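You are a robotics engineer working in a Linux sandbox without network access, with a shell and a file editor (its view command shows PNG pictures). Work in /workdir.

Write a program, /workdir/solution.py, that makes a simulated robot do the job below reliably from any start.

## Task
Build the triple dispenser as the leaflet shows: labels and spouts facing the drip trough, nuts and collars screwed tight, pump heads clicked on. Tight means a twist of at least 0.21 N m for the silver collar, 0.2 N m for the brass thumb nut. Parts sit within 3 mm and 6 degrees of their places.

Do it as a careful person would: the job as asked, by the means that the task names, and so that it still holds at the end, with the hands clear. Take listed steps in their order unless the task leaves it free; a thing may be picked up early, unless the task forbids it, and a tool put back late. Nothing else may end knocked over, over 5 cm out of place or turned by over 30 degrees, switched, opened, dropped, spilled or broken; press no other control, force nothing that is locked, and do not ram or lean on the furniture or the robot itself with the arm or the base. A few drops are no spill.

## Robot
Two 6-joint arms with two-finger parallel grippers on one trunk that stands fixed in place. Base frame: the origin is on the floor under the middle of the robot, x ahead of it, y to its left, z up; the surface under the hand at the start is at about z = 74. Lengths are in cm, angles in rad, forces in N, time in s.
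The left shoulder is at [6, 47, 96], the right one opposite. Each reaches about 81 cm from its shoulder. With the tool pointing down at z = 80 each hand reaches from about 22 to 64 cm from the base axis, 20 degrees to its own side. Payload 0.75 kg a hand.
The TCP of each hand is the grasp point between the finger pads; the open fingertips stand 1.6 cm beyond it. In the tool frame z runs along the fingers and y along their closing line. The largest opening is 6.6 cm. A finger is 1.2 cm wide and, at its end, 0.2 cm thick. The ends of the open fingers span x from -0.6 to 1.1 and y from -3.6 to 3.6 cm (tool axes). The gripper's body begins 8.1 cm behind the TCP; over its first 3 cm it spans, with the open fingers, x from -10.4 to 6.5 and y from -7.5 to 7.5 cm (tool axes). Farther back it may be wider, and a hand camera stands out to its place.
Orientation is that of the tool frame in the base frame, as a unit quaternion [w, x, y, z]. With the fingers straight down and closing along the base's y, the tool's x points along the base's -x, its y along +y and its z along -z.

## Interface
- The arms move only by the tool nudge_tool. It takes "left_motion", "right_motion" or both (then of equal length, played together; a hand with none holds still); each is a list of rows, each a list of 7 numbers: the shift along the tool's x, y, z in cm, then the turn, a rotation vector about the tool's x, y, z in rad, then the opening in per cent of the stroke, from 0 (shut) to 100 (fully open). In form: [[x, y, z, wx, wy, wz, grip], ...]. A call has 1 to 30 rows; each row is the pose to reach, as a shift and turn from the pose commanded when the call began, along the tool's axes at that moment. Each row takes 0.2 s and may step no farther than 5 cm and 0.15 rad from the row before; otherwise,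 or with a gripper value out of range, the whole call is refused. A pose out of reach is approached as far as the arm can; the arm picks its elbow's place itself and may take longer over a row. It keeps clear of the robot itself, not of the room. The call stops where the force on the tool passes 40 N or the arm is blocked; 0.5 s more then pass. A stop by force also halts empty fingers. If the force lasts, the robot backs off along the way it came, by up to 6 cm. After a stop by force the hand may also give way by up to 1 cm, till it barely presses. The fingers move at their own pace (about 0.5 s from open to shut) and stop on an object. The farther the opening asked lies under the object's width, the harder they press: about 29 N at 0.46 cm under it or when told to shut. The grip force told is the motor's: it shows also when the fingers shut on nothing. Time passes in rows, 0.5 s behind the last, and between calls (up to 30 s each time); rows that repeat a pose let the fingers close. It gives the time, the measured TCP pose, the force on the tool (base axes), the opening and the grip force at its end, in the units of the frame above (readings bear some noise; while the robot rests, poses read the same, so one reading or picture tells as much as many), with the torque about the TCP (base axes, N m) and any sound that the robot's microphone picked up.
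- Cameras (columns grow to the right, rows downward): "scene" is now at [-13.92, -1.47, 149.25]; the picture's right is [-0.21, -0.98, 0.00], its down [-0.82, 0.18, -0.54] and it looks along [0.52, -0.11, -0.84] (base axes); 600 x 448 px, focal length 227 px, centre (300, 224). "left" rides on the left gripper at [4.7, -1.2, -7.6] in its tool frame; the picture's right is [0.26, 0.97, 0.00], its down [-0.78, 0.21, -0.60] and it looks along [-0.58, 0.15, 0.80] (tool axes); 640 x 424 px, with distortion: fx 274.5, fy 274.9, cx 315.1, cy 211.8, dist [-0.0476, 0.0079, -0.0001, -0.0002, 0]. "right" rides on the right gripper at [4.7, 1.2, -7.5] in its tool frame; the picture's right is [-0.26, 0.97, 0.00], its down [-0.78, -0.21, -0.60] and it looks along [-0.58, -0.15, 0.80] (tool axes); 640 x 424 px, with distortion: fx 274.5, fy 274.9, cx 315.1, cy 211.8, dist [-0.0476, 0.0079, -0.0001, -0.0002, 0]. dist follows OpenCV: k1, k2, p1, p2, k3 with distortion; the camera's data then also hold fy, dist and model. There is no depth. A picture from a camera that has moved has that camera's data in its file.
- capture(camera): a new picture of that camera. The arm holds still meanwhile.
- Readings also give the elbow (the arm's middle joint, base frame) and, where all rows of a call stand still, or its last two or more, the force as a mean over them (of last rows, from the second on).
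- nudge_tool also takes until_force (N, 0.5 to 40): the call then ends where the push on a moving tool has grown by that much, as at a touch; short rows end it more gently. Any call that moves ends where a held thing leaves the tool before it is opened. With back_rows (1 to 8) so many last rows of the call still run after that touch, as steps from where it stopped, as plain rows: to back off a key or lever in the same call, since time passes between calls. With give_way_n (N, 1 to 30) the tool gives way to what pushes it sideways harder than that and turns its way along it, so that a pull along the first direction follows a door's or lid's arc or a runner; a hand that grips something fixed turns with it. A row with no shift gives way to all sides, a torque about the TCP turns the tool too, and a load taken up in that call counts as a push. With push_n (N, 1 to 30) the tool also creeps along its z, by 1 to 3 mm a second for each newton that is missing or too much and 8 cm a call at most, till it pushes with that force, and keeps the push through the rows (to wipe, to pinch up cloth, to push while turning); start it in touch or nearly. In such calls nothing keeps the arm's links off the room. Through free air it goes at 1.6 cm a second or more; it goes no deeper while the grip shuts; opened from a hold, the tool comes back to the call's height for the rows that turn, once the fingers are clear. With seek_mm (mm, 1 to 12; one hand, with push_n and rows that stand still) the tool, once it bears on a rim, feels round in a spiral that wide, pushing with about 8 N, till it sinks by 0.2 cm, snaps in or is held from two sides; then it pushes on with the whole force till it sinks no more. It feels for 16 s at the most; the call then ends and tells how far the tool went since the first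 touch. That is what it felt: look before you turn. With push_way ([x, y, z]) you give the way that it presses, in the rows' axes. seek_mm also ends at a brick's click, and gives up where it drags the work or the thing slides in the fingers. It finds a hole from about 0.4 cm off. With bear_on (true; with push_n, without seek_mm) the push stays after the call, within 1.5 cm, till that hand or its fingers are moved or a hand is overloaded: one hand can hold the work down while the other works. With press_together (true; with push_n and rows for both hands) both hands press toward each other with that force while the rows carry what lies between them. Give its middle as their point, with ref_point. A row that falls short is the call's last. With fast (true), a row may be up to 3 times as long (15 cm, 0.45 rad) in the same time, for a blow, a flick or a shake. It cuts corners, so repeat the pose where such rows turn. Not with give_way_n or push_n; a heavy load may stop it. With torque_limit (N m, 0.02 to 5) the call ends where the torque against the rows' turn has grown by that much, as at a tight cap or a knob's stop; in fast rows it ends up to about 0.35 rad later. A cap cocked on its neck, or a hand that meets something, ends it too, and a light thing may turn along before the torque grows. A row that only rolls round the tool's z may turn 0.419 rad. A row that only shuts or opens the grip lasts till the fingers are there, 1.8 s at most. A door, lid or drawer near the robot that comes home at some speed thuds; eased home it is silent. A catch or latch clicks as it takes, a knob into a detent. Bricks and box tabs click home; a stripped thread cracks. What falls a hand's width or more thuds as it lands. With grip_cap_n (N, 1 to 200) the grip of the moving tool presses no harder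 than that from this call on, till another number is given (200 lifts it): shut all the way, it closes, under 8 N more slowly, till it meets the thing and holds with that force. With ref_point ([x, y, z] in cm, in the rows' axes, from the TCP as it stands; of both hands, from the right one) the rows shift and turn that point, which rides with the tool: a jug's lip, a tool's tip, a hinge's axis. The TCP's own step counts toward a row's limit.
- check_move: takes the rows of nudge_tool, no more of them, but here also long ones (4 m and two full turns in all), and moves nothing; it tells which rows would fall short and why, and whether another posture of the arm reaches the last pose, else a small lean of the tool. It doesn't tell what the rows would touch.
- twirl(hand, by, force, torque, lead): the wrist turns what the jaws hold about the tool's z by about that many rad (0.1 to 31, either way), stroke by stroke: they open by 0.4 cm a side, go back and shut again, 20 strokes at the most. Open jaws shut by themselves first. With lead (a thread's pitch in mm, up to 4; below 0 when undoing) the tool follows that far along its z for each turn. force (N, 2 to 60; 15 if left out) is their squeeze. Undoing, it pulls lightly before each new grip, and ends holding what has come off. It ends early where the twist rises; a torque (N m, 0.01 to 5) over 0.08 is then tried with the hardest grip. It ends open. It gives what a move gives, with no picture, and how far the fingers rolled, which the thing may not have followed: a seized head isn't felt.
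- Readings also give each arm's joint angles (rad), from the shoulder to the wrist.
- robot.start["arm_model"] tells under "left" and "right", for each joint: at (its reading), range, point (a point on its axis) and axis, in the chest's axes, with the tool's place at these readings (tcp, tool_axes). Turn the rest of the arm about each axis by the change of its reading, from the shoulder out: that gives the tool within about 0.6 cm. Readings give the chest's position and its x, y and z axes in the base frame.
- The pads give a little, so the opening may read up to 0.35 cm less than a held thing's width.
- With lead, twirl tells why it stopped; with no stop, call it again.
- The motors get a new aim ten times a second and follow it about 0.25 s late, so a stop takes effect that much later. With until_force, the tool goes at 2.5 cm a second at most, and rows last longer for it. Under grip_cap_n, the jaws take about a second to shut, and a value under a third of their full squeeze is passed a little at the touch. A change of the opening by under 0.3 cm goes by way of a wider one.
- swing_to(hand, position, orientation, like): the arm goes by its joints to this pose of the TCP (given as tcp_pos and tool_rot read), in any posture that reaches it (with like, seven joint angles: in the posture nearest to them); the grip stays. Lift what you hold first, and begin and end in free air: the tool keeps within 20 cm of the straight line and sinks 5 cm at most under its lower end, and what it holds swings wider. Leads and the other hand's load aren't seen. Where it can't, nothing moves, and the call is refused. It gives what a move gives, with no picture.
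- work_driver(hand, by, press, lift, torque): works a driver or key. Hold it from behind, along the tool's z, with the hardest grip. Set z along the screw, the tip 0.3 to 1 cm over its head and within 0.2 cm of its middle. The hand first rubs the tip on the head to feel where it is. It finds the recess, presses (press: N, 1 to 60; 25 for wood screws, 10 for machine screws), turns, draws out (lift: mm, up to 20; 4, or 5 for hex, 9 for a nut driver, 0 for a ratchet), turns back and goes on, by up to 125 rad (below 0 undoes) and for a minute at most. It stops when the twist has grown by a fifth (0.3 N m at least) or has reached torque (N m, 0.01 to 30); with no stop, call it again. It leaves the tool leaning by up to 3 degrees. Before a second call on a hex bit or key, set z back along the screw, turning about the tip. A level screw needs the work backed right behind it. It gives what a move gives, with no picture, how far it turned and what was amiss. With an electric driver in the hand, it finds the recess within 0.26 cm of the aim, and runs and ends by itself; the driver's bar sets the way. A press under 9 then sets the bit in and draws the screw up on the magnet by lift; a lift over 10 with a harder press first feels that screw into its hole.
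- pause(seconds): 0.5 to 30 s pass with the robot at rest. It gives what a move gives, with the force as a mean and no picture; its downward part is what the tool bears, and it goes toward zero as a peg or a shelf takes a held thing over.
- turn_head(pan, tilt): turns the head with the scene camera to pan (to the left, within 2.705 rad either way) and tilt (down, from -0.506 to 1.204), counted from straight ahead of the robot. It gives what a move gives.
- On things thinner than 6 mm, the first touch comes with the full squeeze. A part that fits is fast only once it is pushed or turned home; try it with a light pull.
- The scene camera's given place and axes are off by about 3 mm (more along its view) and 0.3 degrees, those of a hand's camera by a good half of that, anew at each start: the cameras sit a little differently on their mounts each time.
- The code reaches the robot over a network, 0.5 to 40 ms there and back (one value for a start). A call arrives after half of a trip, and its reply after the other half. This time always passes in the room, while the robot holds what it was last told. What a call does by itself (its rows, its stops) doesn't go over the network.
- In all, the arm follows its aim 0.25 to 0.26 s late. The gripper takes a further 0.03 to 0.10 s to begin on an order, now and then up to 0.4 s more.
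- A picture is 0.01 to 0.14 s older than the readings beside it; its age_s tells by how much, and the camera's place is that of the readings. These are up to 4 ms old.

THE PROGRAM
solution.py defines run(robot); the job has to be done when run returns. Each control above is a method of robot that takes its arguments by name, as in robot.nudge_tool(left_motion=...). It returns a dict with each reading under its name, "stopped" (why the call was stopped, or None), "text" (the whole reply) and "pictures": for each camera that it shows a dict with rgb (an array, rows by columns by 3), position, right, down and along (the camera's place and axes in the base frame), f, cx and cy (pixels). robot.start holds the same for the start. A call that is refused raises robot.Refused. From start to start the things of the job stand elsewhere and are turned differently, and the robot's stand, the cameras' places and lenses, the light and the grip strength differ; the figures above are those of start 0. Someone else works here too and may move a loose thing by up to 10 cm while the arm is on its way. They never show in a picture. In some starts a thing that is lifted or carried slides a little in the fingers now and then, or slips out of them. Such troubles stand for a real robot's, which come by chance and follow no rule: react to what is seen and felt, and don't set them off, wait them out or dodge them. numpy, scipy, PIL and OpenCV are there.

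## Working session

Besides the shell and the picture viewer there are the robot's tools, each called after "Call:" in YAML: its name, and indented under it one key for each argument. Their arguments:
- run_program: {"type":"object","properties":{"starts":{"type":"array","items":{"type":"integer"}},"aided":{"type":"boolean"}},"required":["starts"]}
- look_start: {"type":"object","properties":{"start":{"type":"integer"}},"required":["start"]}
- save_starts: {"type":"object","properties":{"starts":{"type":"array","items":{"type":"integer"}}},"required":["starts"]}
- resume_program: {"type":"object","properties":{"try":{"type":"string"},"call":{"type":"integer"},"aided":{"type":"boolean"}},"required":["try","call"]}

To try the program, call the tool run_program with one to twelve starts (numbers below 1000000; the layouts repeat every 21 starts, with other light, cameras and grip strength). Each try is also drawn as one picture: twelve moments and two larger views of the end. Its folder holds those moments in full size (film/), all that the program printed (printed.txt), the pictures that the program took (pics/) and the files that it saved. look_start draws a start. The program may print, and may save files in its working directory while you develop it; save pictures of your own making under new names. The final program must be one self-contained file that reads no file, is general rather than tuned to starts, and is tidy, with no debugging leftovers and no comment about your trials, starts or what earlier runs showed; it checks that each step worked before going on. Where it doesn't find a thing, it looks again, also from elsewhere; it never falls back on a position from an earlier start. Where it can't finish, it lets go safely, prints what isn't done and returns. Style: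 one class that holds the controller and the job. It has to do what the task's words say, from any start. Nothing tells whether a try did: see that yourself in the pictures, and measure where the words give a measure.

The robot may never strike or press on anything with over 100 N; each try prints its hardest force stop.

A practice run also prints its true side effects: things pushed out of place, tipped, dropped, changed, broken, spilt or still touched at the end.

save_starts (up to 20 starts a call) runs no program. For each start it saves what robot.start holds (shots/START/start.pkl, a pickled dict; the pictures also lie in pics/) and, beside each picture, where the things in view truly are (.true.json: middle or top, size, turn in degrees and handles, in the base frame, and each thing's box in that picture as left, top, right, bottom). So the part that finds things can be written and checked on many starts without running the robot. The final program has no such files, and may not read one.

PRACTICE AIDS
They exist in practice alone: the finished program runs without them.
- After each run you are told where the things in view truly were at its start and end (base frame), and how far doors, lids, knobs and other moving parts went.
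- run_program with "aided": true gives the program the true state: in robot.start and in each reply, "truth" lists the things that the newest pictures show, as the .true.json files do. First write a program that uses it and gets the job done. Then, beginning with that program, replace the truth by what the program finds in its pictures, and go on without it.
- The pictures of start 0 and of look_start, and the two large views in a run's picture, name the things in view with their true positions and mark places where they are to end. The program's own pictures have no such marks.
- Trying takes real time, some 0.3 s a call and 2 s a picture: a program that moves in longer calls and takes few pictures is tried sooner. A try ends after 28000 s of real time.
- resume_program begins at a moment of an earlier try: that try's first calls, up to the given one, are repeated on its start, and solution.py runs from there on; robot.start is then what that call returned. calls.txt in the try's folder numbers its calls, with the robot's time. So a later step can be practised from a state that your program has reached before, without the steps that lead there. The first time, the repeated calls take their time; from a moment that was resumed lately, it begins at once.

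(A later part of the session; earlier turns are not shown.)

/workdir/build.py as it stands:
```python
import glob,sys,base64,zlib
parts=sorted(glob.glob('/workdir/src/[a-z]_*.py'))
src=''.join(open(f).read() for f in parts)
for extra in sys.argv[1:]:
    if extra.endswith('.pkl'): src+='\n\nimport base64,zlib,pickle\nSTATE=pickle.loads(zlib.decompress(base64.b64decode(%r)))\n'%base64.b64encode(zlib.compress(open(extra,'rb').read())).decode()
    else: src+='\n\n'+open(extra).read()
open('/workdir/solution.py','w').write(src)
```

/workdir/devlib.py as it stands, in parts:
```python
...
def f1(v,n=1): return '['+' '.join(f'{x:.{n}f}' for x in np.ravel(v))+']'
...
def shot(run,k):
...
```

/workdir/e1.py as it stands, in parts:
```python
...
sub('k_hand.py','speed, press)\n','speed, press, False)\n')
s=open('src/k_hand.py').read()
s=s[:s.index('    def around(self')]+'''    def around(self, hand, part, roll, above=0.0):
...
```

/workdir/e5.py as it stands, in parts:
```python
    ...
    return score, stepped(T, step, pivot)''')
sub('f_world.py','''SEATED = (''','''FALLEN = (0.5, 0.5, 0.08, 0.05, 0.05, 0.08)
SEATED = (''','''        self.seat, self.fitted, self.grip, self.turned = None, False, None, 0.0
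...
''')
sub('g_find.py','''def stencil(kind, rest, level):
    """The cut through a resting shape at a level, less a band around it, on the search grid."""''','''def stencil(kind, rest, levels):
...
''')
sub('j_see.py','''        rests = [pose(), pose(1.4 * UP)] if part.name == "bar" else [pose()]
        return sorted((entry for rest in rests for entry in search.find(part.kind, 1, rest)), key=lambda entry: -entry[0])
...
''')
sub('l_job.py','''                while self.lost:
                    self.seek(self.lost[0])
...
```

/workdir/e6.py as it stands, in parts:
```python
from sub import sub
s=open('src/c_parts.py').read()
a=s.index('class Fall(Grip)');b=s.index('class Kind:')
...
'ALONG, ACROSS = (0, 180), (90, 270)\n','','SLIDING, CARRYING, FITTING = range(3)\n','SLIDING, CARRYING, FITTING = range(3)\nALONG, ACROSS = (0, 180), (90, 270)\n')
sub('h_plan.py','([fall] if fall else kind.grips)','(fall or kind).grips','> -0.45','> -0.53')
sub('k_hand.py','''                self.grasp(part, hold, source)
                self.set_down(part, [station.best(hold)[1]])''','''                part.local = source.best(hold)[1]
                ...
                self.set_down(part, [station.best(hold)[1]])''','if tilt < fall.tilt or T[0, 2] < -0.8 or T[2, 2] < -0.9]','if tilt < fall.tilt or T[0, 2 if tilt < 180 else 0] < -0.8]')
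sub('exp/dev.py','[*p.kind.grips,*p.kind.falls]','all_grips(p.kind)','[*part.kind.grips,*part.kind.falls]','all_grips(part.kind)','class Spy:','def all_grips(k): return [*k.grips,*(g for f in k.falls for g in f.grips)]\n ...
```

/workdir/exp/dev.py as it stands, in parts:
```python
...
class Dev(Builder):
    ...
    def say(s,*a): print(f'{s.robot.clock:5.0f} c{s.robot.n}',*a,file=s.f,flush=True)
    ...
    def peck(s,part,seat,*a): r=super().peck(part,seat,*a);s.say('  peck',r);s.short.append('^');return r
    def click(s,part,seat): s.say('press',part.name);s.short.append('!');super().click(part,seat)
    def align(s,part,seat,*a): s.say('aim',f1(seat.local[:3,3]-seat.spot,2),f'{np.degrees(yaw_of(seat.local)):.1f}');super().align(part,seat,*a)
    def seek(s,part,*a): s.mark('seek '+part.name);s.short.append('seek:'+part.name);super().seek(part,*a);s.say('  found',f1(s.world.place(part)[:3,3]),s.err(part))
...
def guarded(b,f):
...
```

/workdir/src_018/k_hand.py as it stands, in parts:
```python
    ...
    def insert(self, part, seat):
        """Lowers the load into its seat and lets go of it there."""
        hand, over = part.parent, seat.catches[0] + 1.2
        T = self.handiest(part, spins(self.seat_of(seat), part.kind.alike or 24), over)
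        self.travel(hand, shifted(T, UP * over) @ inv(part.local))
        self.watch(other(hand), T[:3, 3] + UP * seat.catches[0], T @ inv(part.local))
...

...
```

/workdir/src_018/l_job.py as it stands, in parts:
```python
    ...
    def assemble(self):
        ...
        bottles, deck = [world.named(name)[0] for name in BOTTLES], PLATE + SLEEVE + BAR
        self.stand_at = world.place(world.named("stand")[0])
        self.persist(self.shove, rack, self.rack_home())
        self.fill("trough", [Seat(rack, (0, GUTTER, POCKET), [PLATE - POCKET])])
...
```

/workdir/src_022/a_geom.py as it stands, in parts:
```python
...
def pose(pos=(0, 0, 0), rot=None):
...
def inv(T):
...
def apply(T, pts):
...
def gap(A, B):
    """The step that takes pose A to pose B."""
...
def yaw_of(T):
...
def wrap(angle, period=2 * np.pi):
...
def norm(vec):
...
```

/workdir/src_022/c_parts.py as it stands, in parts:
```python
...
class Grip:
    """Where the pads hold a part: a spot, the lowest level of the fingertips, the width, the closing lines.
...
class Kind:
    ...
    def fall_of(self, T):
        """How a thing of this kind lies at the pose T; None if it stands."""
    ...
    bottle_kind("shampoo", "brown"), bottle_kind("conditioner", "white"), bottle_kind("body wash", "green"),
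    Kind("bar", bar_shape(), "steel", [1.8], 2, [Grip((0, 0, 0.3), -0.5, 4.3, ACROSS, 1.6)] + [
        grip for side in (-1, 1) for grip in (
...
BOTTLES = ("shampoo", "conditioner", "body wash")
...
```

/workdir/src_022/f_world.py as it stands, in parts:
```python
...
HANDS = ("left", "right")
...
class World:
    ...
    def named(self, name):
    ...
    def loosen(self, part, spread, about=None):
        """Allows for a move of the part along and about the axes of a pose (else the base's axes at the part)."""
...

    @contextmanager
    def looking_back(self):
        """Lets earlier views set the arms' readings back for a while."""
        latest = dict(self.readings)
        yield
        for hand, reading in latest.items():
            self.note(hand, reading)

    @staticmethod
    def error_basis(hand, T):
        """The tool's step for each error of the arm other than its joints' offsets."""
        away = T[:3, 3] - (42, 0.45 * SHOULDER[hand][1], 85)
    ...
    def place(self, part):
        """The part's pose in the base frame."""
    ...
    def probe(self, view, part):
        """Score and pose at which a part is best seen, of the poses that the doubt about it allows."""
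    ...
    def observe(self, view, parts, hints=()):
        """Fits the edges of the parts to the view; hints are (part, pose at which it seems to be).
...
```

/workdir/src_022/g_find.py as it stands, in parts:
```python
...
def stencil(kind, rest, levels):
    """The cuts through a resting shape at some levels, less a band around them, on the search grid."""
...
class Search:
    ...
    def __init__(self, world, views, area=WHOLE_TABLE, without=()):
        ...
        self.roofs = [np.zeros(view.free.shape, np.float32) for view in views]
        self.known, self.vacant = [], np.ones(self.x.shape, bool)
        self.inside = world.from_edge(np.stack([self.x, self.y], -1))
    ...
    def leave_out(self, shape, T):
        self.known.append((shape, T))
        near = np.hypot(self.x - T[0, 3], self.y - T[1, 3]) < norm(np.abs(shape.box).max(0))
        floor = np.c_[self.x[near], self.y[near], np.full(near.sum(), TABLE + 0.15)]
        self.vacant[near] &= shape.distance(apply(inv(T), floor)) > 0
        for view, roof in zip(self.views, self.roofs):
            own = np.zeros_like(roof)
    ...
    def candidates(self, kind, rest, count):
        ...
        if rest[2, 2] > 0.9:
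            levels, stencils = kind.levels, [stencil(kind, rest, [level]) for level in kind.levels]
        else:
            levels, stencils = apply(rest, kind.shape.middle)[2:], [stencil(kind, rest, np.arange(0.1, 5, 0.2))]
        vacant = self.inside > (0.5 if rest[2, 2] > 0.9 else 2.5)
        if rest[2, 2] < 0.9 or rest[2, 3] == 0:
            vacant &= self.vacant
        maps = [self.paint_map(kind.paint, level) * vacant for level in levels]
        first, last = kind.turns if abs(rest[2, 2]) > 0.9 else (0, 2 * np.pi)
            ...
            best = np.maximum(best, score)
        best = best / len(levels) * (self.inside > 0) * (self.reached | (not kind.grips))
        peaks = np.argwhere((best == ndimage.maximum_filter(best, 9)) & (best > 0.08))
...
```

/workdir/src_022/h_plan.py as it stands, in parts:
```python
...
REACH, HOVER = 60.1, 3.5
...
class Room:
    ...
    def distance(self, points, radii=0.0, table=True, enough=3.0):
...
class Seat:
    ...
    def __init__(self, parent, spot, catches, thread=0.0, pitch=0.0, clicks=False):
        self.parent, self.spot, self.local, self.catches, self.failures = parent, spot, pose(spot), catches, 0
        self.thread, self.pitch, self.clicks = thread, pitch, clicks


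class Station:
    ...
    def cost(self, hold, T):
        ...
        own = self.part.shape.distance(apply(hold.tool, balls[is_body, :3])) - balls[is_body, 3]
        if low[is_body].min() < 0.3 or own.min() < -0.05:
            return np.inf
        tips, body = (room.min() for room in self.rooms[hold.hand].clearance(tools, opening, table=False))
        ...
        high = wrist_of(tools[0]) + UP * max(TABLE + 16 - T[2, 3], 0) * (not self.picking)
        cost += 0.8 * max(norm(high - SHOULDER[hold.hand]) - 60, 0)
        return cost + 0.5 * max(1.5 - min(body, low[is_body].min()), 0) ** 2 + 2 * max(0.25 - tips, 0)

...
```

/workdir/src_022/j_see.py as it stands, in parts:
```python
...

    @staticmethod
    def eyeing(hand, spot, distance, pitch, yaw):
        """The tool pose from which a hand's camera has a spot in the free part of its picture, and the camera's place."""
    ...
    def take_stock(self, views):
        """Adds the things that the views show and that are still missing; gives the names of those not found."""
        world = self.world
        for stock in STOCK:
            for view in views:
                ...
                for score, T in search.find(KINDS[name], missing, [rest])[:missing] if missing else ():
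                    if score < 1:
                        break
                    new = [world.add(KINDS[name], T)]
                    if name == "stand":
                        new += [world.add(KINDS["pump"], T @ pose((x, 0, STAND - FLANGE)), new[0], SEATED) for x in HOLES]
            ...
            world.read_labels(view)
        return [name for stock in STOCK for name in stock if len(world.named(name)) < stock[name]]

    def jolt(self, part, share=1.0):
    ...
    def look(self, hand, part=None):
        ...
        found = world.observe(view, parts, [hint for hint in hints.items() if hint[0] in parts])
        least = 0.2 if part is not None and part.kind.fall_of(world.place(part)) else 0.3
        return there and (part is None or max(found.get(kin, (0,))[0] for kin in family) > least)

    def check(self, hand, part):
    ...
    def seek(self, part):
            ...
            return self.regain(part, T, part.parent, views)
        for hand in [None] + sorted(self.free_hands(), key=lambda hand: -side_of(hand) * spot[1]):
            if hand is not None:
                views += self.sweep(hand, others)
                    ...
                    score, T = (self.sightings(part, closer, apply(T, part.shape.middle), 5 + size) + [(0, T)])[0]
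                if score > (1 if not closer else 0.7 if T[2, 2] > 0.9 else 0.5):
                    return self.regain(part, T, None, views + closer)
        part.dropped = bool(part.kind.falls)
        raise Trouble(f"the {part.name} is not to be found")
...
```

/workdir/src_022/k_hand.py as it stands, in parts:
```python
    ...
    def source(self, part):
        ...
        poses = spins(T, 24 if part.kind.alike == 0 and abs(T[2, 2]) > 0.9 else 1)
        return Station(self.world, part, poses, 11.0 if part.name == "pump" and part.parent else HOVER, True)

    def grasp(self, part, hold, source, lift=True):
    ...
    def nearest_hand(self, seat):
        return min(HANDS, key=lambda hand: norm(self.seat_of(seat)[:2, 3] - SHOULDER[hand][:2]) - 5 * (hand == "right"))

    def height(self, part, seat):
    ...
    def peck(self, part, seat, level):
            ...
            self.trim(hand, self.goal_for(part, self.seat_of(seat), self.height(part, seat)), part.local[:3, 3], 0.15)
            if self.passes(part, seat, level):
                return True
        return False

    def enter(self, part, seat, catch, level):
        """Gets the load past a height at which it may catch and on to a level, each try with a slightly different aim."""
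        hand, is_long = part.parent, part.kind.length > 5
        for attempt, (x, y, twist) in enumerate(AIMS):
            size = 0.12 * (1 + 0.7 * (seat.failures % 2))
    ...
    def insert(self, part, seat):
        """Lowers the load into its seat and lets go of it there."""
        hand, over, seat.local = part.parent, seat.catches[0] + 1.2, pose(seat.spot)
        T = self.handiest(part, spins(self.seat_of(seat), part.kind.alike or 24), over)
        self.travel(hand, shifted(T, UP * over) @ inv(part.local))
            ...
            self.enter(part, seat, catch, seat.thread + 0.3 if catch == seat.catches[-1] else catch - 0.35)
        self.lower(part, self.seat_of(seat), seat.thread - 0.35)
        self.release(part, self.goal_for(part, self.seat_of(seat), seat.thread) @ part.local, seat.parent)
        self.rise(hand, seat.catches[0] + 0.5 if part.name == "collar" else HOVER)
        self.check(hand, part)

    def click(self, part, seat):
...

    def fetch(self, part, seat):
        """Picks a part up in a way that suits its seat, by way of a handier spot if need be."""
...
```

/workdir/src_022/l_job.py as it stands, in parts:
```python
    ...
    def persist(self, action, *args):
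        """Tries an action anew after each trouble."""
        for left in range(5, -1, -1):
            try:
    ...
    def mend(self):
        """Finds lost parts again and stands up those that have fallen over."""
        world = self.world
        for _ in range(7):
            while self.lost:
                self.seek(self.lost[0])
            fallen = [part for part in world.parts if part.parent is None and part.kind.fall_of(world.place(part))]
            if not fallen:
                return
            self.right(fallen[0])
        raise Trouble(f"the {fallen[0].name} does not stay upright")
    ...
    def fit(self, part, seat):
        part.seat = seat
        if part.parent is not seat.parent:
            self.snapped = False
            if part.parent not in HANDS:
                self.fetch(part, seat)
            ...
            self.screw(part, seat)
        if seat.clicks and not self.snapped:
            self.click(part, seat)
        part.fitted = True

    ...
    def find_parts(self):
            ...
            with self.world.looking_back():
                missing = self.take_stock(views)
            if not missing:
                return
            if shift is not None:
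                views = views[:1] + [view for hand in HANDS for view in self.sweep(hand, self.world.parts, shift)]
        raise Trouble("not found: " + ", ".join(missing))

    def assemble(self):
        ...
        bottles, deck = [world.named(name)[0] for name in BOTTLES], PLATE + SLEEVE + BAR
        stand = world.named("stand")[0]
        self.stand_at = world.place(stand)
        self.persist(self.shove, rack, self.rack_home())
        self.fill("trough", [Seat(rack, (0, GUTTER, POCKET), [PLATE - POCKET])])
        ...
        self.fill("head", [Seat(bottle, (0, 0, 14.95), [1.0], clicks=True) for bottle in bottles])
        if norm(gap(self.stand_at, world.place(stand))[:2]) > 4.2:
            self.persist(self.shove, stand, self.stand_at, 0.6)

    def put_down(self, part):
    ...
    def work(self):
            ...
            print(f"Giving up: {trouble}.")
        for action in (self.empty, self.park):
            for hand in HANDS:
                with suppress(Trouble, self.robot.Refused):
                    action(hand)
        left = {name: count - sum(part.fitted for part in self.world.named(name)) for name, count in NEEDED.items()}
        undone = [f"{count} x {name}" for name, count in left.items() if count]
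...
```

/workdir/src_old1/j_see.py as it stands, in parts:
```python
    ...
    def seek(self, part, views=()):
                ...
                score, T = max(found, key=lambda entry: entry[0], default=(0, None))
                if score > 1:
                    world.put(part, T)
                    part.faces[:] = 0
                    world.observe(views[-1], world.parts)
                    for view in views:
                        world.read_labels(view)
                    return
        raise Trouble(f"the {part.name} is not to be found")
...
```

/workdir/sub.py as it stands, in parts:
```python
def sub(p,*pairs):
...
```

```bash
cd /workdir; sed -n '/def distance/,/def hides/p;/def tilted/,/^$/p;/def skin/,/^$/p' src/b_shape.py; cat sub.py; cat t68.py; cat dry.py | head -70
```

```text
    def skin(self):
        """Points all over the solids' sides."""
        points = []
        for x, y, a, b, r, z0, z1 in self.solids:
            for z in np.linspace(z0, z1, 2 + int((z1 - z0) / 2.5)):
                ring = Shape().rim(x, y, max(a, 0.26), max(b, 0.26), max(r, 0.26), z).points
                points.append(ring[::3])
        return np.vstack(points)

    def tilted(self, tilt):
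        """The pose at which the shape, turned by a rotation vector in degrees, touches the level 0 under its middle."""
        rot = turn(np.radians(tilt))
        return pose(-np.r_[rot[:2] @ self.middle, (self.corners @ rot[2]).min()], rot)

    def distance(self, points):
        """Distance of points in the shape's frame to its solids, below 0 inside."""
        x, y, a, b, r, z0, z1 = self.solids.T
        dx = np.abs(points[:, None, 0] - x) - (a - r)
        dy = np.abs(points[:, None, 1] - y) - (b - r)
        flat = np.hypot(np.maximum(dx, 0), np.maximum(dy, 0)) + np.minimum(np.maximum(dx, dy), 0) - r
        tall = np.abs(points[:, None, 2] - (z0 + z1) / 2) - (z1 - z0) / 2
        return (np.hypot(np.maximum(flat, 0), np.maximum(tall, 0)) + np.minimum(np.maximum(flat, tall), 0)).min(1)
def sub(p,*pairs):
    p='/workdir/'+('src/'+p if '/' not in p else p);s=open(p).read()
    for a,b in zip(pairs[::2],pairs[1::2]):
        assert a in s,(p,a)
        s=s.replace(a,b)
    open(p,'w').write(s)
# survey scores of the second stock from saved shots
from rp import *
import devlib
old=Search.find
def find(s,kind,*a):
    r=old(s,kind,*a)
    if kind.name in NAMES: print('  ',kind.name,*[f'{c:.2f}@{f1(T[:2,3],0)}' for c,T in r[:5]])
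    return r
Search.find=find
NAMES=('head','collar','sleeve','nut','grid')
for run in sys.argv[1:]:
    ks=[shot(run,k) for k in range(1,14)]
    b=ks[-1][0];W=b.world;views=[b2.world.view(pic,h) for b2,h,pic,D in ks]
    W.table=table_outline(views[0]);W.observe(views[-1],W.parts,W.register(views[-1],W.parts))
    print(run,b.take_stock(views),sorted({(t['name'][-6:],round(t['centre'][0]),round(t['centre'][1])) for k in ks for t in k[3]['truth'] or [] if t['name'][-4:] in('head','llar')}))
import os;os.environ['OMP_NUM_THREADS']=os.environ['OPENBLAS_NUM_THREADS']='1'
from t8 import *
import time,traceback
class Dry(Builder):
    """kinematic dry run of the planner"""
    def __init__(s,n):
        s.world=W=World();s.aim={};s.grip={h:100. for h in HANDS};s.learned={h:np.zeros((2,6)) for h in HANDS};s.out=[];s.rows=s.looks=0;s.adrift=set();s.ways={h:np.zeros(6) for h in HANDS};s.lost=[];s.snapped=False;s.watching=None
        for h in HANDS: s.jump(h,parked(h))
        tr={}
        for f in glob.glob(f'shots/{n}/pics/*.true.json'):
            d=json.load(open(f));d=d if isinstance(d,list) else d.get('things',d)
            for t in d: tr[(t['name'],tuple(np.round(t['centre'],0)))]=t
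        ws=sorted(f for k in range(n,400,21) for f in glob.glob(f'runs/*_start{k}/world.pkl'))
        seen=pickle.load(open(ws[-1],'rb')) if ws else []
        its=items_of(list(tr.values()));W.table=np.array([[22,-62],[22,62],[100,62],[100,-62.]])
        for k,T,_ in seen:
            if k=='table': W.table=T
            elif k=='leaflet' or k in('nut','collar','head','sleeve') and not any(norm(gap(T,X)[:2])<2 for _,X in its) and sum(a==k for a,_ in its)<STOCK[k!='nut'][k]: its.append((k,T))
        P=[T for k,T in its if k=='pump'];mid=np.mean([T[:3,3] for T in P],0);st=W.add(KINDS['stand'],standing(*mid[:2],yaw_of(P[0])))
        for k,T in its:
            if k not in('pump','leaflet'): T[2,3]=TABLE+1.4*(k=='bar')
            p=W.add(KINDS[k],T,st if k=='pump' else None);p.faces[0]=3
            if k=='bar': W.add(KINDS['rest'],shifted(T,-1.4*UP))
        s.rack=W.named('rack')[0]
    def jump(s,h,T,w=None):
        r=Reading.__new__(Reading);r.pose=T;r.force=np.zeros(3);r.joints=joints_for(h,T);r.width=s.grip[h]*OPEN/100 or (s.want if w is None else w);s.world.note(h,r);s.aim[h]=T
    def drive(s,h,targets,learn=True,**o): s.jump(h,tool_at(h,targets[-1]));s.rows+=len(targets)+3;return dict(stopped=None)
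    def play(s,h,aims,**o): s.jump(h,s.world.readings[h].pose);s.rows+=6
    def look(s,h,part=None): s.rows+=1;s.looks+=1;return True
    def anchor(s,h): pass
    def roll(s,h,to,pace=.41,**o):
        q=s.joints(h).copy();s.rows+=abs(to-q[5])/pace+3;q[5]=to
        if pace>.1 or 1: s.jump(h,tool_at(h,q))
        return 'torque' if o and s.height(*s.sc)<.01 else ''
    def lower(s,part,T,height,*a): return super().lower(part,T,max(height,s.floor),*a) or height<s.floor
    def click(s,*a): s.want=.6;s.snapped=True;super().click(*a)
    def insert(s,part,seat): s.floor=seat.thread;super().insert(part,seat)
    def screw(s,part,seat): s.sc=part,seat;s.want=part.kind.grips[0].width;super().screw(part,seat)
    def watch(s,h,*a):
        super().watch(h,*a)
        if not s.watching: s.out.append('NOWIT')
    def park(s,h): s.out.append('P');super().park(h)
    def grasp(s,part,hold,source,*a):
        s.floor=0;s.want=hold.grip.width;s.out.append(f'{part.name[:4]}:{hold.hand[0]}{hold.pitch}'+'^'*(not np.allclose(hold.tool,hold.lifted)));super().grasp(part,hold,source,*a)
    def set_down(s,part,poses): super().set_down(part,poses);s.out[-1]+='>'+str(s.world.place(part)[:2,3].round().astype(int).tolist()).replace(' ','')
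    def recover(s,t): raise t
if __name__=='__main__':
    for n in map(int,sys.argv[1:]):
        b=Dry(n);t=time.process_time()
        try: b.assemble()
        except Trouble as e: b.out.append('!!! '+str(e))
        print(n,*b.out,f'| {b.rows*.2:.0f}s looks {b.looks} cpu {time.process_time()-t:.0f}',flush=True)
```

```bash
cd /workdir; python3 lr.py 023_start43 1280 1320 | cut -c1-125; grep -h "drag" runs/023_start43/log.txt; grep -l "seek stand" runs/*/log.txt; grep -h -A4 "seek stand" runs/*/log.txt | grep found; grep -h "grasp pump" runs/023_start43/log.txt
```

```text
1282 ! tor=.22 /14 r10 the torque grew by F [0 0 1] M-.13
1282 rolled .41 sum 39.2 in [.06 .02 1.94] > [.16 .04 1.99] w 2.46
1286 #162 r rack [.30 -.17 .04]0 h .08
1286 #163 l None None rack [.29 -.16 .04]0 h .08
1286 == fit pump
1286 grasp pump right 0 0 .0 [51.5 -30.8 75.1]
1290 #164 r NOT SEEN pump e[-.37 1.32 .01]
1290 TROUBLE the pump is not where it should be
1294 == seek stand
1300 #166 sightings 1.21@[52.0 -26.7]t0 .86@[52.1 -23.5]t0 .14@[53.2 -35.3]t0
1300 found [52.0 -26.8 74.0] -
1300 == fit pump
1300 grasp pump right 0 0 .0 [51.8 -32.3 75.1]
1306 #167 r pump e[-.06 -.08 -.01]
1308 #168 r pump e[-.06 -.07 .01]
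1311 width 1.22 20.6
1315 in [.32 0 .83]
  251 c141 == drag to [35.8 -8.9]
  296 c161 dragged [38.8 -6.3] -89
  296 c161 == drag to [35.8 -8.9]
  322 c174 dragged [36.2 -8.8] -89
  736 c431 == drag to [64.9 10.5]
  761 c446 dragged [65.0 10.4] 92
runs/015_start12/log.txt
runs/023_start43/log.txt
  937 c448   found [53.7 -33.0 74.0] -
 1300 c765   found [52.0 -26.8 74.0] -
 1286 c757 grasp pump right 0 0 0.0 [51.5 -30.8 75.1]
 1300 c765 grasp pump right 0 0 0.0 [51.8 -32.3 75.1]
 1374 c816 grasp pump right 0 0 0.0 [52.0 -26.7 75.2]
 1452 c873 grasp pump right 7 0 0.3 [52.2 -21.2 75.2]
```

```bash
cd /workdir; cat > e7.py <<'EOF'
from sub import sub
sub('c_parts.py','"steel", [1.8], 2, [Grip((0, 0, 0.3)','"steel", [0.4], 2, [Grip((0, 0, 0.3)')
sub('g_find.py',
'''        self.known, self.vacant = [], np.ones(self.x.shape, bool)''','''        self.known, self.room = [], np.ones(self.x.shape)''',
'''< norm(np.abs(shape.box).max(0))
''','''< norm(np.abs(shape.box).max(0)) + 1
''',
'''        self.vacant[near] &= shape.distance(apply(inv(T), floor)) > 0
''','''        self.room[near] = np.minimum(self.room[near], shape.distance(apply(inv(T), floor)))
''',
'''            levels, stencils = kind.levels, [stencil(kind, rest, [level]) for level in kind.levels]
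''','''            levels = rest[2, 3] + kind.levels
            stencils = [stencil(kind, rest, [level]) for level in levels]
''',
'''        vacant = self.inside > (0.5 if rest[2, 2] > 0.9 else 2.5)
        if rest[2, 2] < 0.9 or rest[2, 3] == 0:
            vacant &= self.vacant
''','''        room = self.room if rest[2, 2] < 0.9 or rest[2, 3] == 0 else 1
        vacant = (self.inside > (0.5 if rest[2, 2] > 0.9 else 2.5)) & (room > 0)
''',
'''(self.inside > 0) * (self.reached''','''(self.inside > 0) * (room > 0.7) * (self.reached''')
sub('h_plan.py',
'''        if low[is_body].min() < 0.3 or own.min() < -0.05:
''','''        if low[is_body].min() < 0.3 or own.min() < (-0.05 if self.picking else -0.2):
''',
'''        cost += 0.8 * max(norm(high - SHOULDER[hold.hand]) - 60, 0)
''','''        cost += 0.8 * max(norm(high - SHOULDER[hold.hand]) - 60, 0) + 30 * max(-0.05 - own.min(), 0)
''',
'''        self.parent, self.spot, self.local, self.catches, self.failures = parent, spot, pose(spot), catches, 0
        self.thread, self.pitch, self.clicks = thread, pitch, clicks
''','''        self.parent, self.spot, self.local, self.catches = parent, spot, pose(spot), catches
        self.thread, self.pitch, self.clicks = thread, pitch, clicks
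        self.filled, self.failures = False, 0
''')
sub('f_world.py',
'''    @staticmethod
    def error_basis(''','''    @contextmanager
    def on_trial(self):
        """Forgets afterward what is learnt meanwhile."""
        mean, cov, poses = self.mean.copy(), self.cov.copy(), [part.local for part in self.parts]
        yield
        self.mean, self.cov = mean, cov
        for part, local in zip(self.parts, poses):
            part.local = local

    @staticmethod
    def error_basis(''')
sub('j_see.py',
'''        least = 0.2 if part is not None and part.kind.fall_of(world.place(part)) else 0.3
        return there and (part is None or max(found.get(kin, (0,))[0] for kin in family) > least)
''','''        if part is None:
            return True
        faint = part.kind.paint == "white" or part.kind.fall_of(world.place(part))
        return there and max(found.get(kin, (0,))[0] for kin in family) > (0.2 if faint else 0.3)
''',
'''        for hand in [None] + sorted(self.free_hands(), key=lambda hand: -side_of(hand) * spot[1]):
''','''        best = 0.0, None, None
        for hand in [None] + sorted(self.free_hands(), key=lambda hand: -side_of(hand) * spot[1]):
''',
'''                if score > (1 if not closer else 0.7 if T[2, 2] > 0.9 else 0.5):
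                    return self.regain(part, T, None, views + closer)
''','''                if score > 1:
                    return self.regain(part, T, None, views + closer)
                if closer and score > max(best[0], 0.7 if T[2, 2] > 0.9 else 0.5):
                    best = score, T, views + closer
        if best[0]:
            return self.regain(part, best[1], None, best[2])
''')
sub('k_hand.py',
'''        return Station(self.world, part, poses, 11.0 if part.name == "pump" and part.parent else HOVER, True)
''','''        return Station(self.world, part, poses, max(part.seat.catches[0] + 1.4, HOVER) if part.parent else HOVER, True)
''',
'''        return min(HANDS, key=lambda hand: norm(self.seat_of(seat)[:2, 3] - SHOULDER[hand][:2]) - 5 * (hand == "right"))
''','''        left, right = (norm(self.seat_of(seat)[:2, 3] - SHOULDER[hand][:2]) for hand in HANDS)
        return "right" if right < max(left, 57) else "left"
''',
'''    def enter(self, part, seat, catch, level):
''','''    def ends_in(self, part, seat):
        """Looks whether both ends of a long load are inside its seat's rim, so that it sinks home once it is let go."""
        self.witness(part.parent)
        self.look(part.parent)
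        return self.height(part, seat) + part.kind.length * abs(self.world.place(part)[2, 0]) < seat.catches[-1] - 0.35

    def enter(self, part, seat, catch, level):
''',
'''            if self.passes(part, seat, level):
                break
            if part.name == "trough" and self.height(part, seat) < catch - 0.3 and self.peck(part, seat, level):
                break
            self.wiggle(part, seat, 0.25 + 0.15 * (attempt % 2), 0.4)
            if self.passes(part, seat, level):
                break
            self.rise(''','''            is_in = self.passes(part, seat, level)
            if part.name == "trough" and self.height(part, seat) < catch - 0.3:
                is_in = self.ends_in(part, seat) or self.peck(part, seat, level)
            if not is_in:
                self.wiggle(part, seat, 0.25 + 0.15 * (attempt % 2), 0.4)
                is_in = self.passes(part, seat, level)
                if part.name == "trough" and self.height(part, seat) < catch - 0.3:
                    is_in = self.ends_in(part, seat)
            if is_in:
                break
            self.rise(''',
'''            if self.passes(part, seat, level):
                return True
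        return False
''','''            self.passes(part, seat, level)
            if self.ends_in(part, seat):
                return True
        return False
''',
'''        hand, over, seat.local = part.parent, seat.catches[0] + 1.2, pose(seat.spot)
''','''        hand, over = part.parent, seat.catches[0] + 1.2
        seat.local, self.snapped = pose(seat.spot), False
''',
'''        self.lower(part, self.seat_of(seat), seat.thread - 0.35)
        self.release(part, self.goal_for(part, self.seat_of(seat), seat.thread) @ part.local, seat.parent)
        self.rise(hand, seat.catches[0] + 0.5 if part.name == "collar" else HOVER)
        self.check(hand, part)
''','''        for depth in (0.35, 0.7, 1.1, 1.5):
            self.lower(part, self.seat_of(seat), seat.thread - depth)
            if self.snapped or not seat.clicks:
                break
        self.release(part, self.goal_for(part, self.seat_of(seat), seat.thread) @ part.local, seat.parent)
        self.rise(hand, seat.catches[0] + 0.5 if part.name == "collar" else HOVER)
        seat.filled = self.snapped or not seat.clicks
        self.world.loosen(part, (0, 0, 0, 0, 0, 0.1 * seat.clicks))
        self.check(hand, part)
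        if not seat.filled or (seat.failures < 3 and self.sits_wrong(part, seat)):
            seat.filled, seat.failures = False, seat.failures + 1
            raise Trouble(f"the {part.name} does not sit right")

    def sits_wrong(self, part, seat):
        """Whether the last view shows a head turned aside, or a part stuck above the floor of its pocket."""
        world = self.world
        if seat.clicks:
            return abs(wrap(yaw_of(world.place(part)) - yaw_of(world.place(self.rack)))) > 0.065
        if part.name not in ("trough", "grid") + BOTTLES:
            return False
        with world.on_trial():
            world.loosen(part, (0.1, 0.1, 0.25, 0.005, 0.025, 0), world.place(part))
            world.observe(self.view, world.parts, [(part, world.probe(self.view, part)[1])])
            height = self.height(part, seat)
        return height > (0.3 if part.name in BOTTLES else 0.18)
''')
s=open('src/k_hand.py').read();i=s.index('    def click(');j=s.index('    def fetch(');open('src/k_hand.py','w').write(s[:i]+s[j:])
sub('l_job.py',
'range(5, -1, -1)','range(9, -1, -1)',
'''        """Finds lost parts again and stands up those that have fallen over."""
''','''        """Finds lost parts again, frees the hands and stands up parts that have fallen over."""
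''',
'''                self.seek(self.lost[0])
''','''                self.seek(self.lost[0])
            for part in world.parts:
                if part.parent in HANDS and part.name != "pump":
                    self.put_down(part)
''',
'''        if part.parent is not seat.parent:
            self.snapped = False
''','''        if part.parent is not seat.parent or not seat.filled:
''',
'''        if seat.clicks and not self.snapped:
            self.click(part, seat)
''','',
'''        stand = world.named("stand")[0]
        self.stand_at = world.place(stand)
        self.persist(self.shove, rack''','''        self.stand_at = world.place(world.named("stand")[0])
        self.persist(self.shove, rack''',
'''        if norm(gap(self.stand_at, world.place(stand))[:2]) > 4.2:
            self.persist(self.shove, stand, self.stand_at, 0.6)
''','''        self.persist(self.return_stand)

    def return_stand(self):
        """Slides the pumps' stand back if it has been moved far."""
        for stand in self.world.named("stand"):
            if self.stand_at is not None and norm(gap(self.stand_at, self.world.place(stand))[:2]) > 4.2:
                self.shove(stand, self.stand_at, 0.6)
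''',
'''        for action in (self.empty, self.park):
            for hand in HANDS:
                with suppress(Trouble, self.robot.Refused):
                    action(hand)
''','''        for action, *args in ((self.empty, "left"), (self.empty, "right"), (self.return_stand,), (self.park, "left"), (self.park, "right")):
            with suppress(Trouble, self.robot.Refused):
                action(*args)
''')
sub('exp/dev.py','''    def click(s,part,seat): s.say('press',part.name);s.short.append('!');super().click(part,seat)
''','''    def ends_in(s,part,seat): r=super().ends_in(part,seat);s.say('  ends in',r);return r
    def sits_wrong(s,part,seat): r=super().sits_wrong(part,seat);r and s.say('  SITS WRONG');return r
''')
sub('/workdir/dry.py','''    def click(s,*a): s.want=.6;s.snapped=True;super().click(*a)
''','''    def sits_wrong(s,*a): return False
''','''    def lower(s,part,T,height,*a): return''','''    def lower(s,part,T,height,*a): s.snapped=True;return''')
EOF
python3 e7.py && python3 build.py exp/dev.py; cat t8.py | head -8; sed -n 1,30p src/a_geom.py
```

```text
from ba import *
NAME={'dispenser rack':'rack','shampoo bottle':'shampoo','white pump':'pump','conditioner bottle':'conditioner','body wash bottle':'body wash','spacer sleeve':'sleeve','lock bar':'bar','drip trough':'trough','drip grid':'grid','silver collar':'collar','black pump head':'head','brass thumb nut':'nut'}
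def items_of(tr):
    out=[]
    for t in tr:
        k=NAME.get(t['name'])
        if k is None: print('?',t['name']);continue
        T=standing(*t['centre'][:2],np.radians(t['yaw']),t['foot_top_z'][0])
import re
from contextlib import contextmanager, suppress
from functools import cache, cached_property, lru_cache
from itertools import product

import cv2
import numpy as np
from scipy import ndimage
from scipy.linalg import block_diag
from scipy.spatial.distance import cdist
from scipy.spatial.transform import Rotation

TABLE = 74.0
UP = np.array([0.0, 0.0, 1.0])
DOWN = np.diag([-1.0, 1.0, -1.0])


# ------------------------------------------------------------------ poses

def turn(vec):
    """Rotation matrix of a rotation vector."""
    return cv2.Rodrigues(np.asarray(vec, float))[0]


def turn_of(rot):
    """Rotation vector of a rotation matrix."""
    return Rotation.from_matrix(rot).as_rotvec()


def pose(pos=(0, 0, 0), rot=None):Traceback (most recent call last):
  File "/workdir/e7.py", line 191, in <module>
    sub('/workdir/dry.py','''    def click(s,*a): s.want=.6;s.snapped=True;super().click(*a)
    ~~~^^^^^^^^^^^^^^^^^^^^^^^^^^^^^^^^^^^^^^^^^^^^^^^^^^^^^^^^^^^^^^^^^^^^^^^^^^^^^^^^^^^^^
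    ''','''    def sits_wrong(s,*a): return False
    ^^^^^^^^^^^^^^^^^^^^^^^^^^^^^^^^^^^^^^^^^^^^^
    ''','''    def lower(s,part,T,height,*a): return''','''    def lower(s,part,T,height,*a): s.snapped=True;return''')
    ^^^^^^^^^^^^^^^^^^^^^^^^^^^^^^^^^^^^^^^^^^^^^^^^^^^^^^^^^^^^^^^^^^^^^^^^^^^^^^^^^^^^^^^^^^^^^^^^^^^^^^^^^^^^^^^^^^^
  File "/workdir/sub.py", line 2, in sub
    p='/workdir/'+('src/'+p if '/' not in p else p);s=open(p).read()
                                                      ~~~~^^^
FileNotFoundError: [Errno 2] No such file or directory: '/workdir//workdir/dry.py'
```

```bash
cd /workdir; python3 - <<'EOF'
from sub import sub
sub('./dry.py','''    def click(s,*a): s.want=.6;s.snapped=True;super().click(*a)
''','''    def sits_wrong(s,*a): return False
''','''    def lower(s,part,T,height,*a): return''','''    def lower(s,part,T,height,*a): s.snapped=True;return''')
EOF
cat > exp/h2.py <<'EOF'
class H(Dev):
    def nth(s,part): return sum(p.fitted for p in s.world.named('head')) if part.name=='head' and getattr(s,'seat',None) and s.seat.clicks and not s.seat.failures else -1
    def lower(s,part,T,height,*a,**o):
        if s.nth(part)==1: height=max(height,.25)
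        return super().lower(part,T,height,*a,**o)
    def goal_for(s,part,T,height=0.):
        if s.nth(part)==0 and s.step.startswith('insert'): T=T@standing(0,0,.13,0)
        return super().goal_for(part,T,height)
    def sits_wrong(s,part,seat): return super().sits_wrong(part,seat) or (part.name in('trough','grid','shampoo') and not seat.failures and s.force)
def run(robot):
    b=H(robot);b.force=int(robot.start['left_tcp_pos'][0]*100)%3==0;guarded(b,b.work)
EOF
python3 build.py exp/dev.py exp/h2.py; (OMP_NUM_THREADS=1 timeout 560 python3 dry.py 0 1 2 3 4 5 6 7 8 9 > v/d1.txt 2>&1 &  OMP_NUM_THREADS=1 timeout 560 python3 dry.py 10 11 12 13 14 15 16 17 18 19 > v/d2.txt 2>&1; wait); cat v/d1.txt v/d2.txt | awk '{print $1, $(NF-12),$(NF-11),$(NF-10),$(NF-9),$(NF-8),$(NF-7),$(NF-6),$(NF-5),$(NF-4),$NF}'
```

```text
0 P coll:r7 P head:r0 head:r0 head:r0 P | 1173s 35
1 P head:r0 head:r7 P head:r42>[62,-38] head:r0 P | 1315s 39
2 coll:l0 P P head:r0 head:r0 P head:r0 | 1105s 26
3 coll:r0 P head:r0 head:r0 P head:r0 P | 1061s 24
4 coll:r0 P head:r0 head:r7 P head:r14 P | 1107s 34
5 coll:r0 P head:r0 head:r0 P head:r0 P | 1262s 38
6 coll:r0 P coll:r7 P head:r7 head:r0 head:r0 | 1113s 32
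7 head:r0 P stan:r0 head:r49>[62,-36] head:r0 P stan:r0 | 1175s 40
8 coll:r7 P head:r7 head:r7 P head:r7 P | 1127s 30
9 coll:r28 P coll:r21 head:r0 head:r7 head:r7 P | 1173s 31
10 P head:r0 head:r0 P head:r35>[55,-20] head:r0 P | 1200s 37
11 coll:r28 P head:r7 head:r0 P head:r0 P | 1264s 35
12 coll:r0 P head:r0 head:r0 P head:r0 P | 1171s 30
13 coll:r0 P head:r0 head:r0 P head:r0 P | 1231s 39
14 coll:r0 P head:r0 head:r0 P head:r0 P | 1144s 31
15 P coll:r7 P head:r0 head:r0 head:r0 P | 1154s 33
16 coll:r0 P head:r0 head:r0 P head:r0 P | 1096s 29
17 coll:r28 P head:r0 head:r0 P head:r14 P | 1157s 36
18 P coll:r7 P head:r0 head:r0 head:r0 P | 1210s 41
19 coll:r7 P head:r0 head:r0 P head:r0 P | 1120s 30
```

```bash
cd /workdir; OMP_NUM_THREADS=1 python3 t68.py 023_start34 023_start36 023_start43 023_start49 2>&1 | cut -c1-150 | grep -v "nut\|grid"; cat rp.py | head -20; grep -n "seek bar" -A3 runs/023_start36/log.txt | head -12
```

```text
   head 2.04@[44 -28] 1.79@[31 -8] 1.78@[42 -44] 0.47@[64 64] 0.44@[41 -27]
   sleeve 1.99@[58 32] 1.79@[42 32] 0.60@[65 -23] 0.03@[27 63] 0.02@[29 -65]
   collar 1.88@[45 -35] 1.76@[61 -44] 1.01@[70 -23] 0.33@[79 21] 0.16@[28 62]
023_start34 [] [('collar', 44, -35), ('collar', 60, -44), ('collar', 69, -23), ('p head', 31, -10), ('p head', 43, -44)]
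   head 1.93@[47 -24] 1.79@[40 -30] 1.74@[62 -48] 0.54@[61 -52] 0.42@[41 -27]
   sleeve 1.96@[45 37] 1.75@[46 31] 0.77@[75 29] 0.17@[54 -8] 0.11@[28 61]
   collar 1.91@[48 -34] 1.84@[53 -26] 1.30@[60 -21] 0.14@[26 47] 0.12@[26 52]
023_start36 [] [('collar', 48, -34), ('collar', 60, -21), ('p head', 46, -22), ('p head', 62, -50)]
   head 1.83@[45 -17] 1.77@[42 -27] 1.51@[71 -21] 0.69@[72 -25] 0.50@[41 -17]
   sleeve 1.88@[50 31] 1.78@[34 33] 0.15@[28 65] 0.08@[63 65] 0.06@[56 65]
   collar 2.35@[53 -39] 2.04@[40 -2] 2.00@[37 -9]
023_start43 [] [('collar', 37, -9), ('collar', 40, -1), ('p head', 42, -28), ('p head', 43, -17)]
   head 1.91@[41 -15] 1.90@[35 -39] 1.73@[70 -12] 0.48@[36 -43] 0.45@[66 -12]
   sleeve 1.75@[32 34] 1.74@[45 33] 0.94@[61 -25] 0.05@[53 66] 0.02@[24 -58]
   collar 2.16@[37 -33] 1.87@[40 -26] 1.34@[65 -25] 0.11@[23 66] 0.10@[50 -59]
023_start49 [] [('collar', 37, -33), ('collar', 65, -26), ('p head', 35, -41), ('p head', 42, -16)]
# rp.py name-regex runs... : replays the looks of each insert with the present source
import re,os
from devlib import *
NAME={'dispenser rack':'rack','shampoo bottle':'shampoo','white pump':'pump','conditioner bottle':'conditioner','body wash bottle':'body wash','spacer sleeve':'sleeve','lock bar':'bar','drip trough':'trough','drip grid':'grid','silver collar':'collar','black pump head':'head','brass thumb nut':'nut'}
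cv2.setNumThreads(1)
def error(W,p,truth):
    T=W.place(p);c=apply(T,p.shape.corners.reshape(-1,3));mid=apply(T,(p.shape.box[0]+p.shape.box[1])/2)
    if p.name=='rack': mid=T[:3,3]+UP*6.25
    ts=[t for t in truth or [] if NAME.get(t['name'])==p.name and norm(np.array(t['centre'])-mid)<3]
    if not ts: return None
    t=min(ts,key=lambda t:norm(np.array(t['centre'])-mid));e=mid-t['centre']
    if p.name=='rack': e[2]=0
    return np.r_[e,np.degrees(wrap(yaw_of(T)-np.radians(t['yaw']),2*np.pi/p.kind.alike)) if p.kind.alike else 0,np.degrees(np.arccos(min(T[2,2],1)))-t['tilt']]
def episodes(run):
    ep=None;touch=False
    for l in open(f'runs/{run}/log.txt'):
        m=re.search(r' grasp (.*?) (left|right)',l)
        if m or '== screw' in l or '== seek' in l or '== end' in l:
            if ep and ep[1]: yield ep
            ep=None
213:  786 c471 == seek bar
214-  800 c477   #99 sightings 0.65@[49.2 6.4]t0 0.29@[49.1 14.2]t0 0.08@[29.8 -10.8]t0
215-  817 c482   #101 sightings 0.62@[49.5 7.0]t0
216-  828 c487   #103 sightings 0.40@[49.2 8.0]t0
--
222:  882 c516 == seek bar
223-  900 c522   #119 sightings 0.58@[49.2 6.7]t0 0.28@[49.0 13.9]t0 0.12@[28.6 -1.9]t0
224-  917 c527   #121 sightings 0.68@[49.2 6.2]t0
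225-  927 c532   #123 sightings 0.77@[49.1 6.5]t0
--
231:  935 c535 == seek bar
232-  955 c541   #126 sightings 0.62@[49.2 6.6]t0 0.25@[49.1 14.3]t0 0.12@[29.1 1.1]t0
```

```bash
cd /workdir; python3 - <<'EOF'
from sub import sub
sub('j_see.py',
'''        """Adds the things that the views show and that are still missing; gives the names of those not found."""
        world = self.world
''','''        """Adds the missing things that the views show; gives the names of those not found, and doubtful finds."""
        world, doubtful = self.world, []
''',
'''                    if score < 1:
                        break
''','''                    if score < 1:
                        doubtful += [(Part(KINDS[name], None), T)] * bool(score > 0.3)
                        continue
''',
'''if len(world.named(name)) < stock[name]]
''','''if len(world.named(name)) < stock[name]], doubtful
''')
sub('l_job.py',
'''                missing = self.take_stock(views)
''','''                missing, doubtful = self.take_stock(views)
''',
'''self.sweep(hand, self.world.parts, shift)]
''','''self.sweep(hand, self.world.parts, shift)]
                views += [view for part, T in doubtful for view in self.views_of(part, T, [14 + 1.5 * part.kind.size] * 2)]
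''')
EOF
grep -n "seek head" -A9 runs/023_start38/log.txt | cut -c1-120
cat > t81.py <<'EOF'
from devlib import *
def test(run,ks,name,spot,reach):
    S=[shot(run,k) for k in ks];b=S[-1][0];W=b.world;views=[b2.world.view(pic,h) for b2,h,pic,D in S]
    part=b.lost[0];part.dropped=bool(part.kind.falls)
    print(run,ks,[f'{c:.2f}@{f1(apply(T,part.shape.middle))}t{np.degrees(np.arccos(np.clip(T[2,2],-1,1))):.0f}' for c,T in b.sightings(part,views,spot,reach)[:4]])
test('023_start36',[98,99],'bar',(49,6),20)
test('023_start36',[100,101],'bar',(49,6),20)
test('023_start35',[360,361],'head',(30,-25),20)
test('023_start35',list(range(360,371)),'head',None,20)
test('023_start35',[376,377],'head',(50,-20),17)
test('023_start35',[383,384],'head',(47,-18),17)
EOF
OMP_NUM_THREADS=1 python3 t81.py
```

```text
615: 1838 c1195 == seek head
616- 1846 c1200   #272 sightings 0.69@[40.5 -19.3]t90 0.57@[57.9 -45.4]t90 0.42@[39.3 -22.5]t0
617- 1858 c1204   #274 sightings 0.88@[40.2 -11.6]t90 0.81@[40.3 -13.9]t90 0.81@[39.7 -18.6]t90
618- 1858 c1204   found [39.2 -11.4 75.2] -
619- 1858 c1204 == right head
620- 1858 c1204 TROUBLE the fallen head is out of reach
621- 1871 c1205 == right head
622- 1871 c1205 TROUBLE the fallen head is out of reach
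623- 1881 c1206 == right head
624- 1881 c1206 TROUBLE the fallen head is out of reach
023_start36 [98, 99] ['0.93@[49.4 7.0 74.2]t0', '0.59@[49.7 0.1 74.2]t0', '0.41@[49.1 14.0 74.2]t0', '0.20@[49.0 20.9 74.2]t0']
023_start36 [100, 101] ['0.99@[49.5 7.0 74.2]t0', '0.58@[49.7 0.1 74.2]t0', '0.39@[49.1 14.0 74.2]t0', '0.30@[50.0 -6.8 74.2]t0']
023_start35 [360, 361] ['0.41@[22.9 -17.1 75.0]t0']
023_start35 [360, 361, 362, 363, 364, 365, 366, 367, 368, 369, 370] ['1.74@[48.1 -55.8 75.0]t180', '0.90@[40.2 -8.3 75.2]t90', '0.31@[22.3 -18.6 75.0]t0', '0.25@[23.6 -15.9 75.0]t0']
023_start35 [376, 377] ['1.66@[50.2 -20.2 75.2]t90', '0.94@[40.0 -10.5 75.2]t90', '0.91@[39.3 -14.8 75.2]t90', '0.71@[38.8 -19.2 75.0]t180']
023_start35 [383, 384] ['1.95@[47.4 -18.0 75.0]t0', '1.02@[39.9 -12.6 75.2]t90', '0.98@[39.4 -16.0 75.2]t90', '0.87@[39.5 -19.2 75.2]t90']
```

```bash
cd /workdir; cat > t82.py <<'EOF'
from devlib import *
run='023_start35';ks=[383,384]
S=[shot(run,k) for k in ks];b=S[-1][0];W=b.world;views=[b2.world.view(pic,h) for b2,h,pic,D in S]
part=b.lost[0];part.dropped=True;print(f1(W.place(b.rack)[:3,3]))
r=b.sightings(part,views,(47,-18),17);ims=[]
s=Search(W,views,(30,64,-35,-1),[part])
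for v,roof in zip(views,s.roofs):
    im=np.ascontiguousarray(v.rgb[...,::-1]);im[(roof>0)]=im[(roof>0)]//2+np.array([0,60,0],np.uint8)
    for c,T in r[:3]:
        for x,y in outline(v,part.shape,T,s.known)[1].round().astype(int): im[y,x]=(0,0,255)
    ims.append(im)
m=cv2.resize((s.paint_map('black',1.2)*255).astype(np.uint8)[::-1,::-1],(424,424));ims.append(np.dstack([m]*3))
cv2.imwrite('v/a.png',np.hstack(ims))
EOF
rm -f v/a.png; OMP_NUM_THREADS=1 python3 t82.py
```

```text
[33.1 -6.8 74.1]
```

View /workdir/v/a.png

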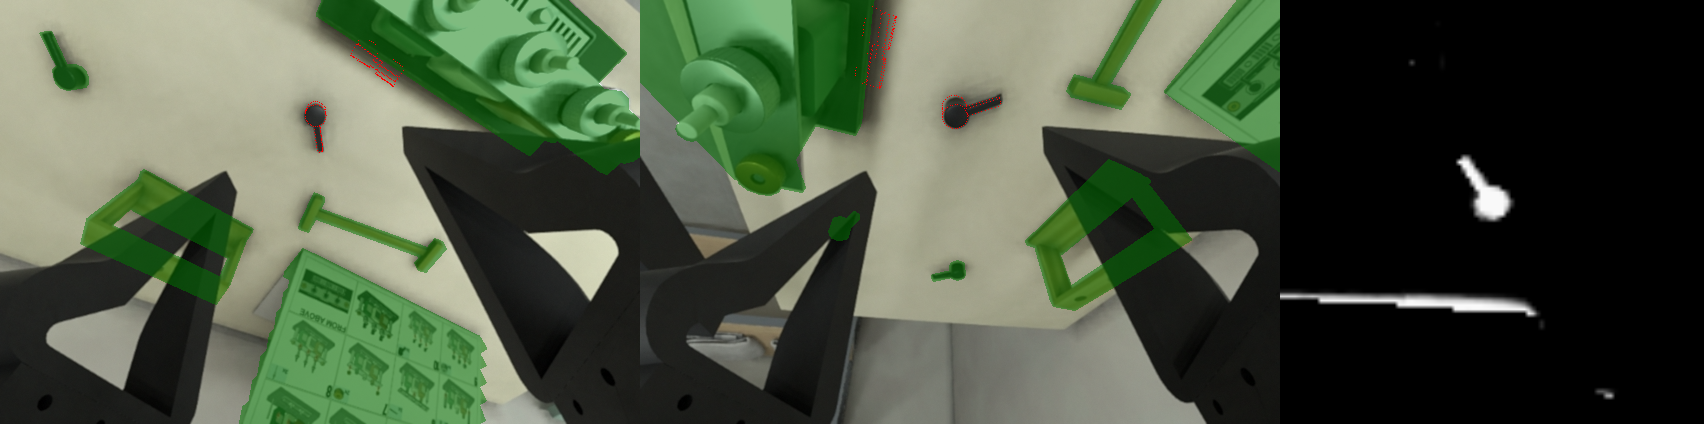

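```bash
cd /workdir; python3 - <<'EOF'
from sub import sub
sub('g_find.py','self.known, self.room = [], np.ones(self.x.shape)','self.known, self.room = [], np.full(self.x.shape, 2.0)',
'< norm(np.abs(shape.box).max(0)) + 1','< norm(np.abs(shape.box).max(0)) + 2',
'''        room = self.room if rest[2, 2] < 0.9 or rest[2, 3] == 0 else 1
        vacant = (self.inside > (0.5 if rest[2, 2] > 0.9 else 2.5)) & (room > 0)
''','''        room = self.room if rest[2, 2] < 0.9 or rest[2, 3] == 0 else 2.0
        from_edge, from_shadows = (0.5, 0) if rest[2, 2] > 0.9 else (2.5, 1.5 * (kind.paint == "black"))
        vacant = (self.inside > from_edge) & (room > from_shadows)
''')
EOF
cat >> t81.py <<'EOF'
test('023_start38',[271,272],'head',(45,-30),25)
test('023_start38',[273,274],'head',(40,-15),12)
EOF
OMP_NUM_THREADS=1 python3 t81.py; python3 build.py exp/dev.py exp/h2.py; df -h /workdir | tail -1
```

```text
023_start36 [98, 99] ['0.93@[49.4 7.0 74.2]t0', '0.59@[49.7 0.1 74.2]t0', '0.41@[49.1 14.0 74.2]t0', '0.20@[49.0 20.9 74.2]t0']
023_start36 [100, 101] ['0.99@[49.5 7.0 74.2]t0', '0.58@[49.7 0.1 74.2]t0', '0.39@[49.1 14.0 74.2]t0', '0.30@[50.0 -6.8 74.2]t0']
023_start35 [360, 361] ['0.41@[22.9 -17.1 75.0]t0']
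023_start35 [360, 361, 362, 363, 364, 365, 366, 367, 368, 369, 370] ['1.74@[48.1 -55.8 75.0]t180', '0.31@[22.3 -18.6 75.0]t0', '0.25@[23.6 -15.9 75.0]t0', '0.09@[55.7 -2.3 75.0]t0']
023_start35 [376, 377] ['1.66@[50.2 -20.2 75.2]t90', '0.57@[39.0 -20.2 75.0]t0', '0.52@[39.4 -14.4 75.0]t0', '0.46@[52.6 -17.6 75.0]t0']
023_start35 [383, 384] ['1.95@[47.4 -18.0 75.0]t0', '0.66@[51.1 -16.7 75.2]t90', '0.64@[39.3 -10.8 75.0]t0', '0.49@[38.9 -18.8 75.0]t0']
023_start38 [271, 272] ['0.75@[57.1 -45.6 75.2]t90', '0.59@[40.0 -15.6 75.0]t0', '0.59@[39.1 -22.3 75.0]t0', '0.40@[55.3 -43.8 75.2]t90']
023_start38 [273, 274] ['0.66@[40.9 -11.9 75.0]t0', '0.55@[39.5 -21.7 75.0]t0', '0.46@[39.9 -17.2 75.2]t90', '0.42@[40.2 -15.2 75.2]t90']
/dev/vda        252G   11G   71G  13% /
```

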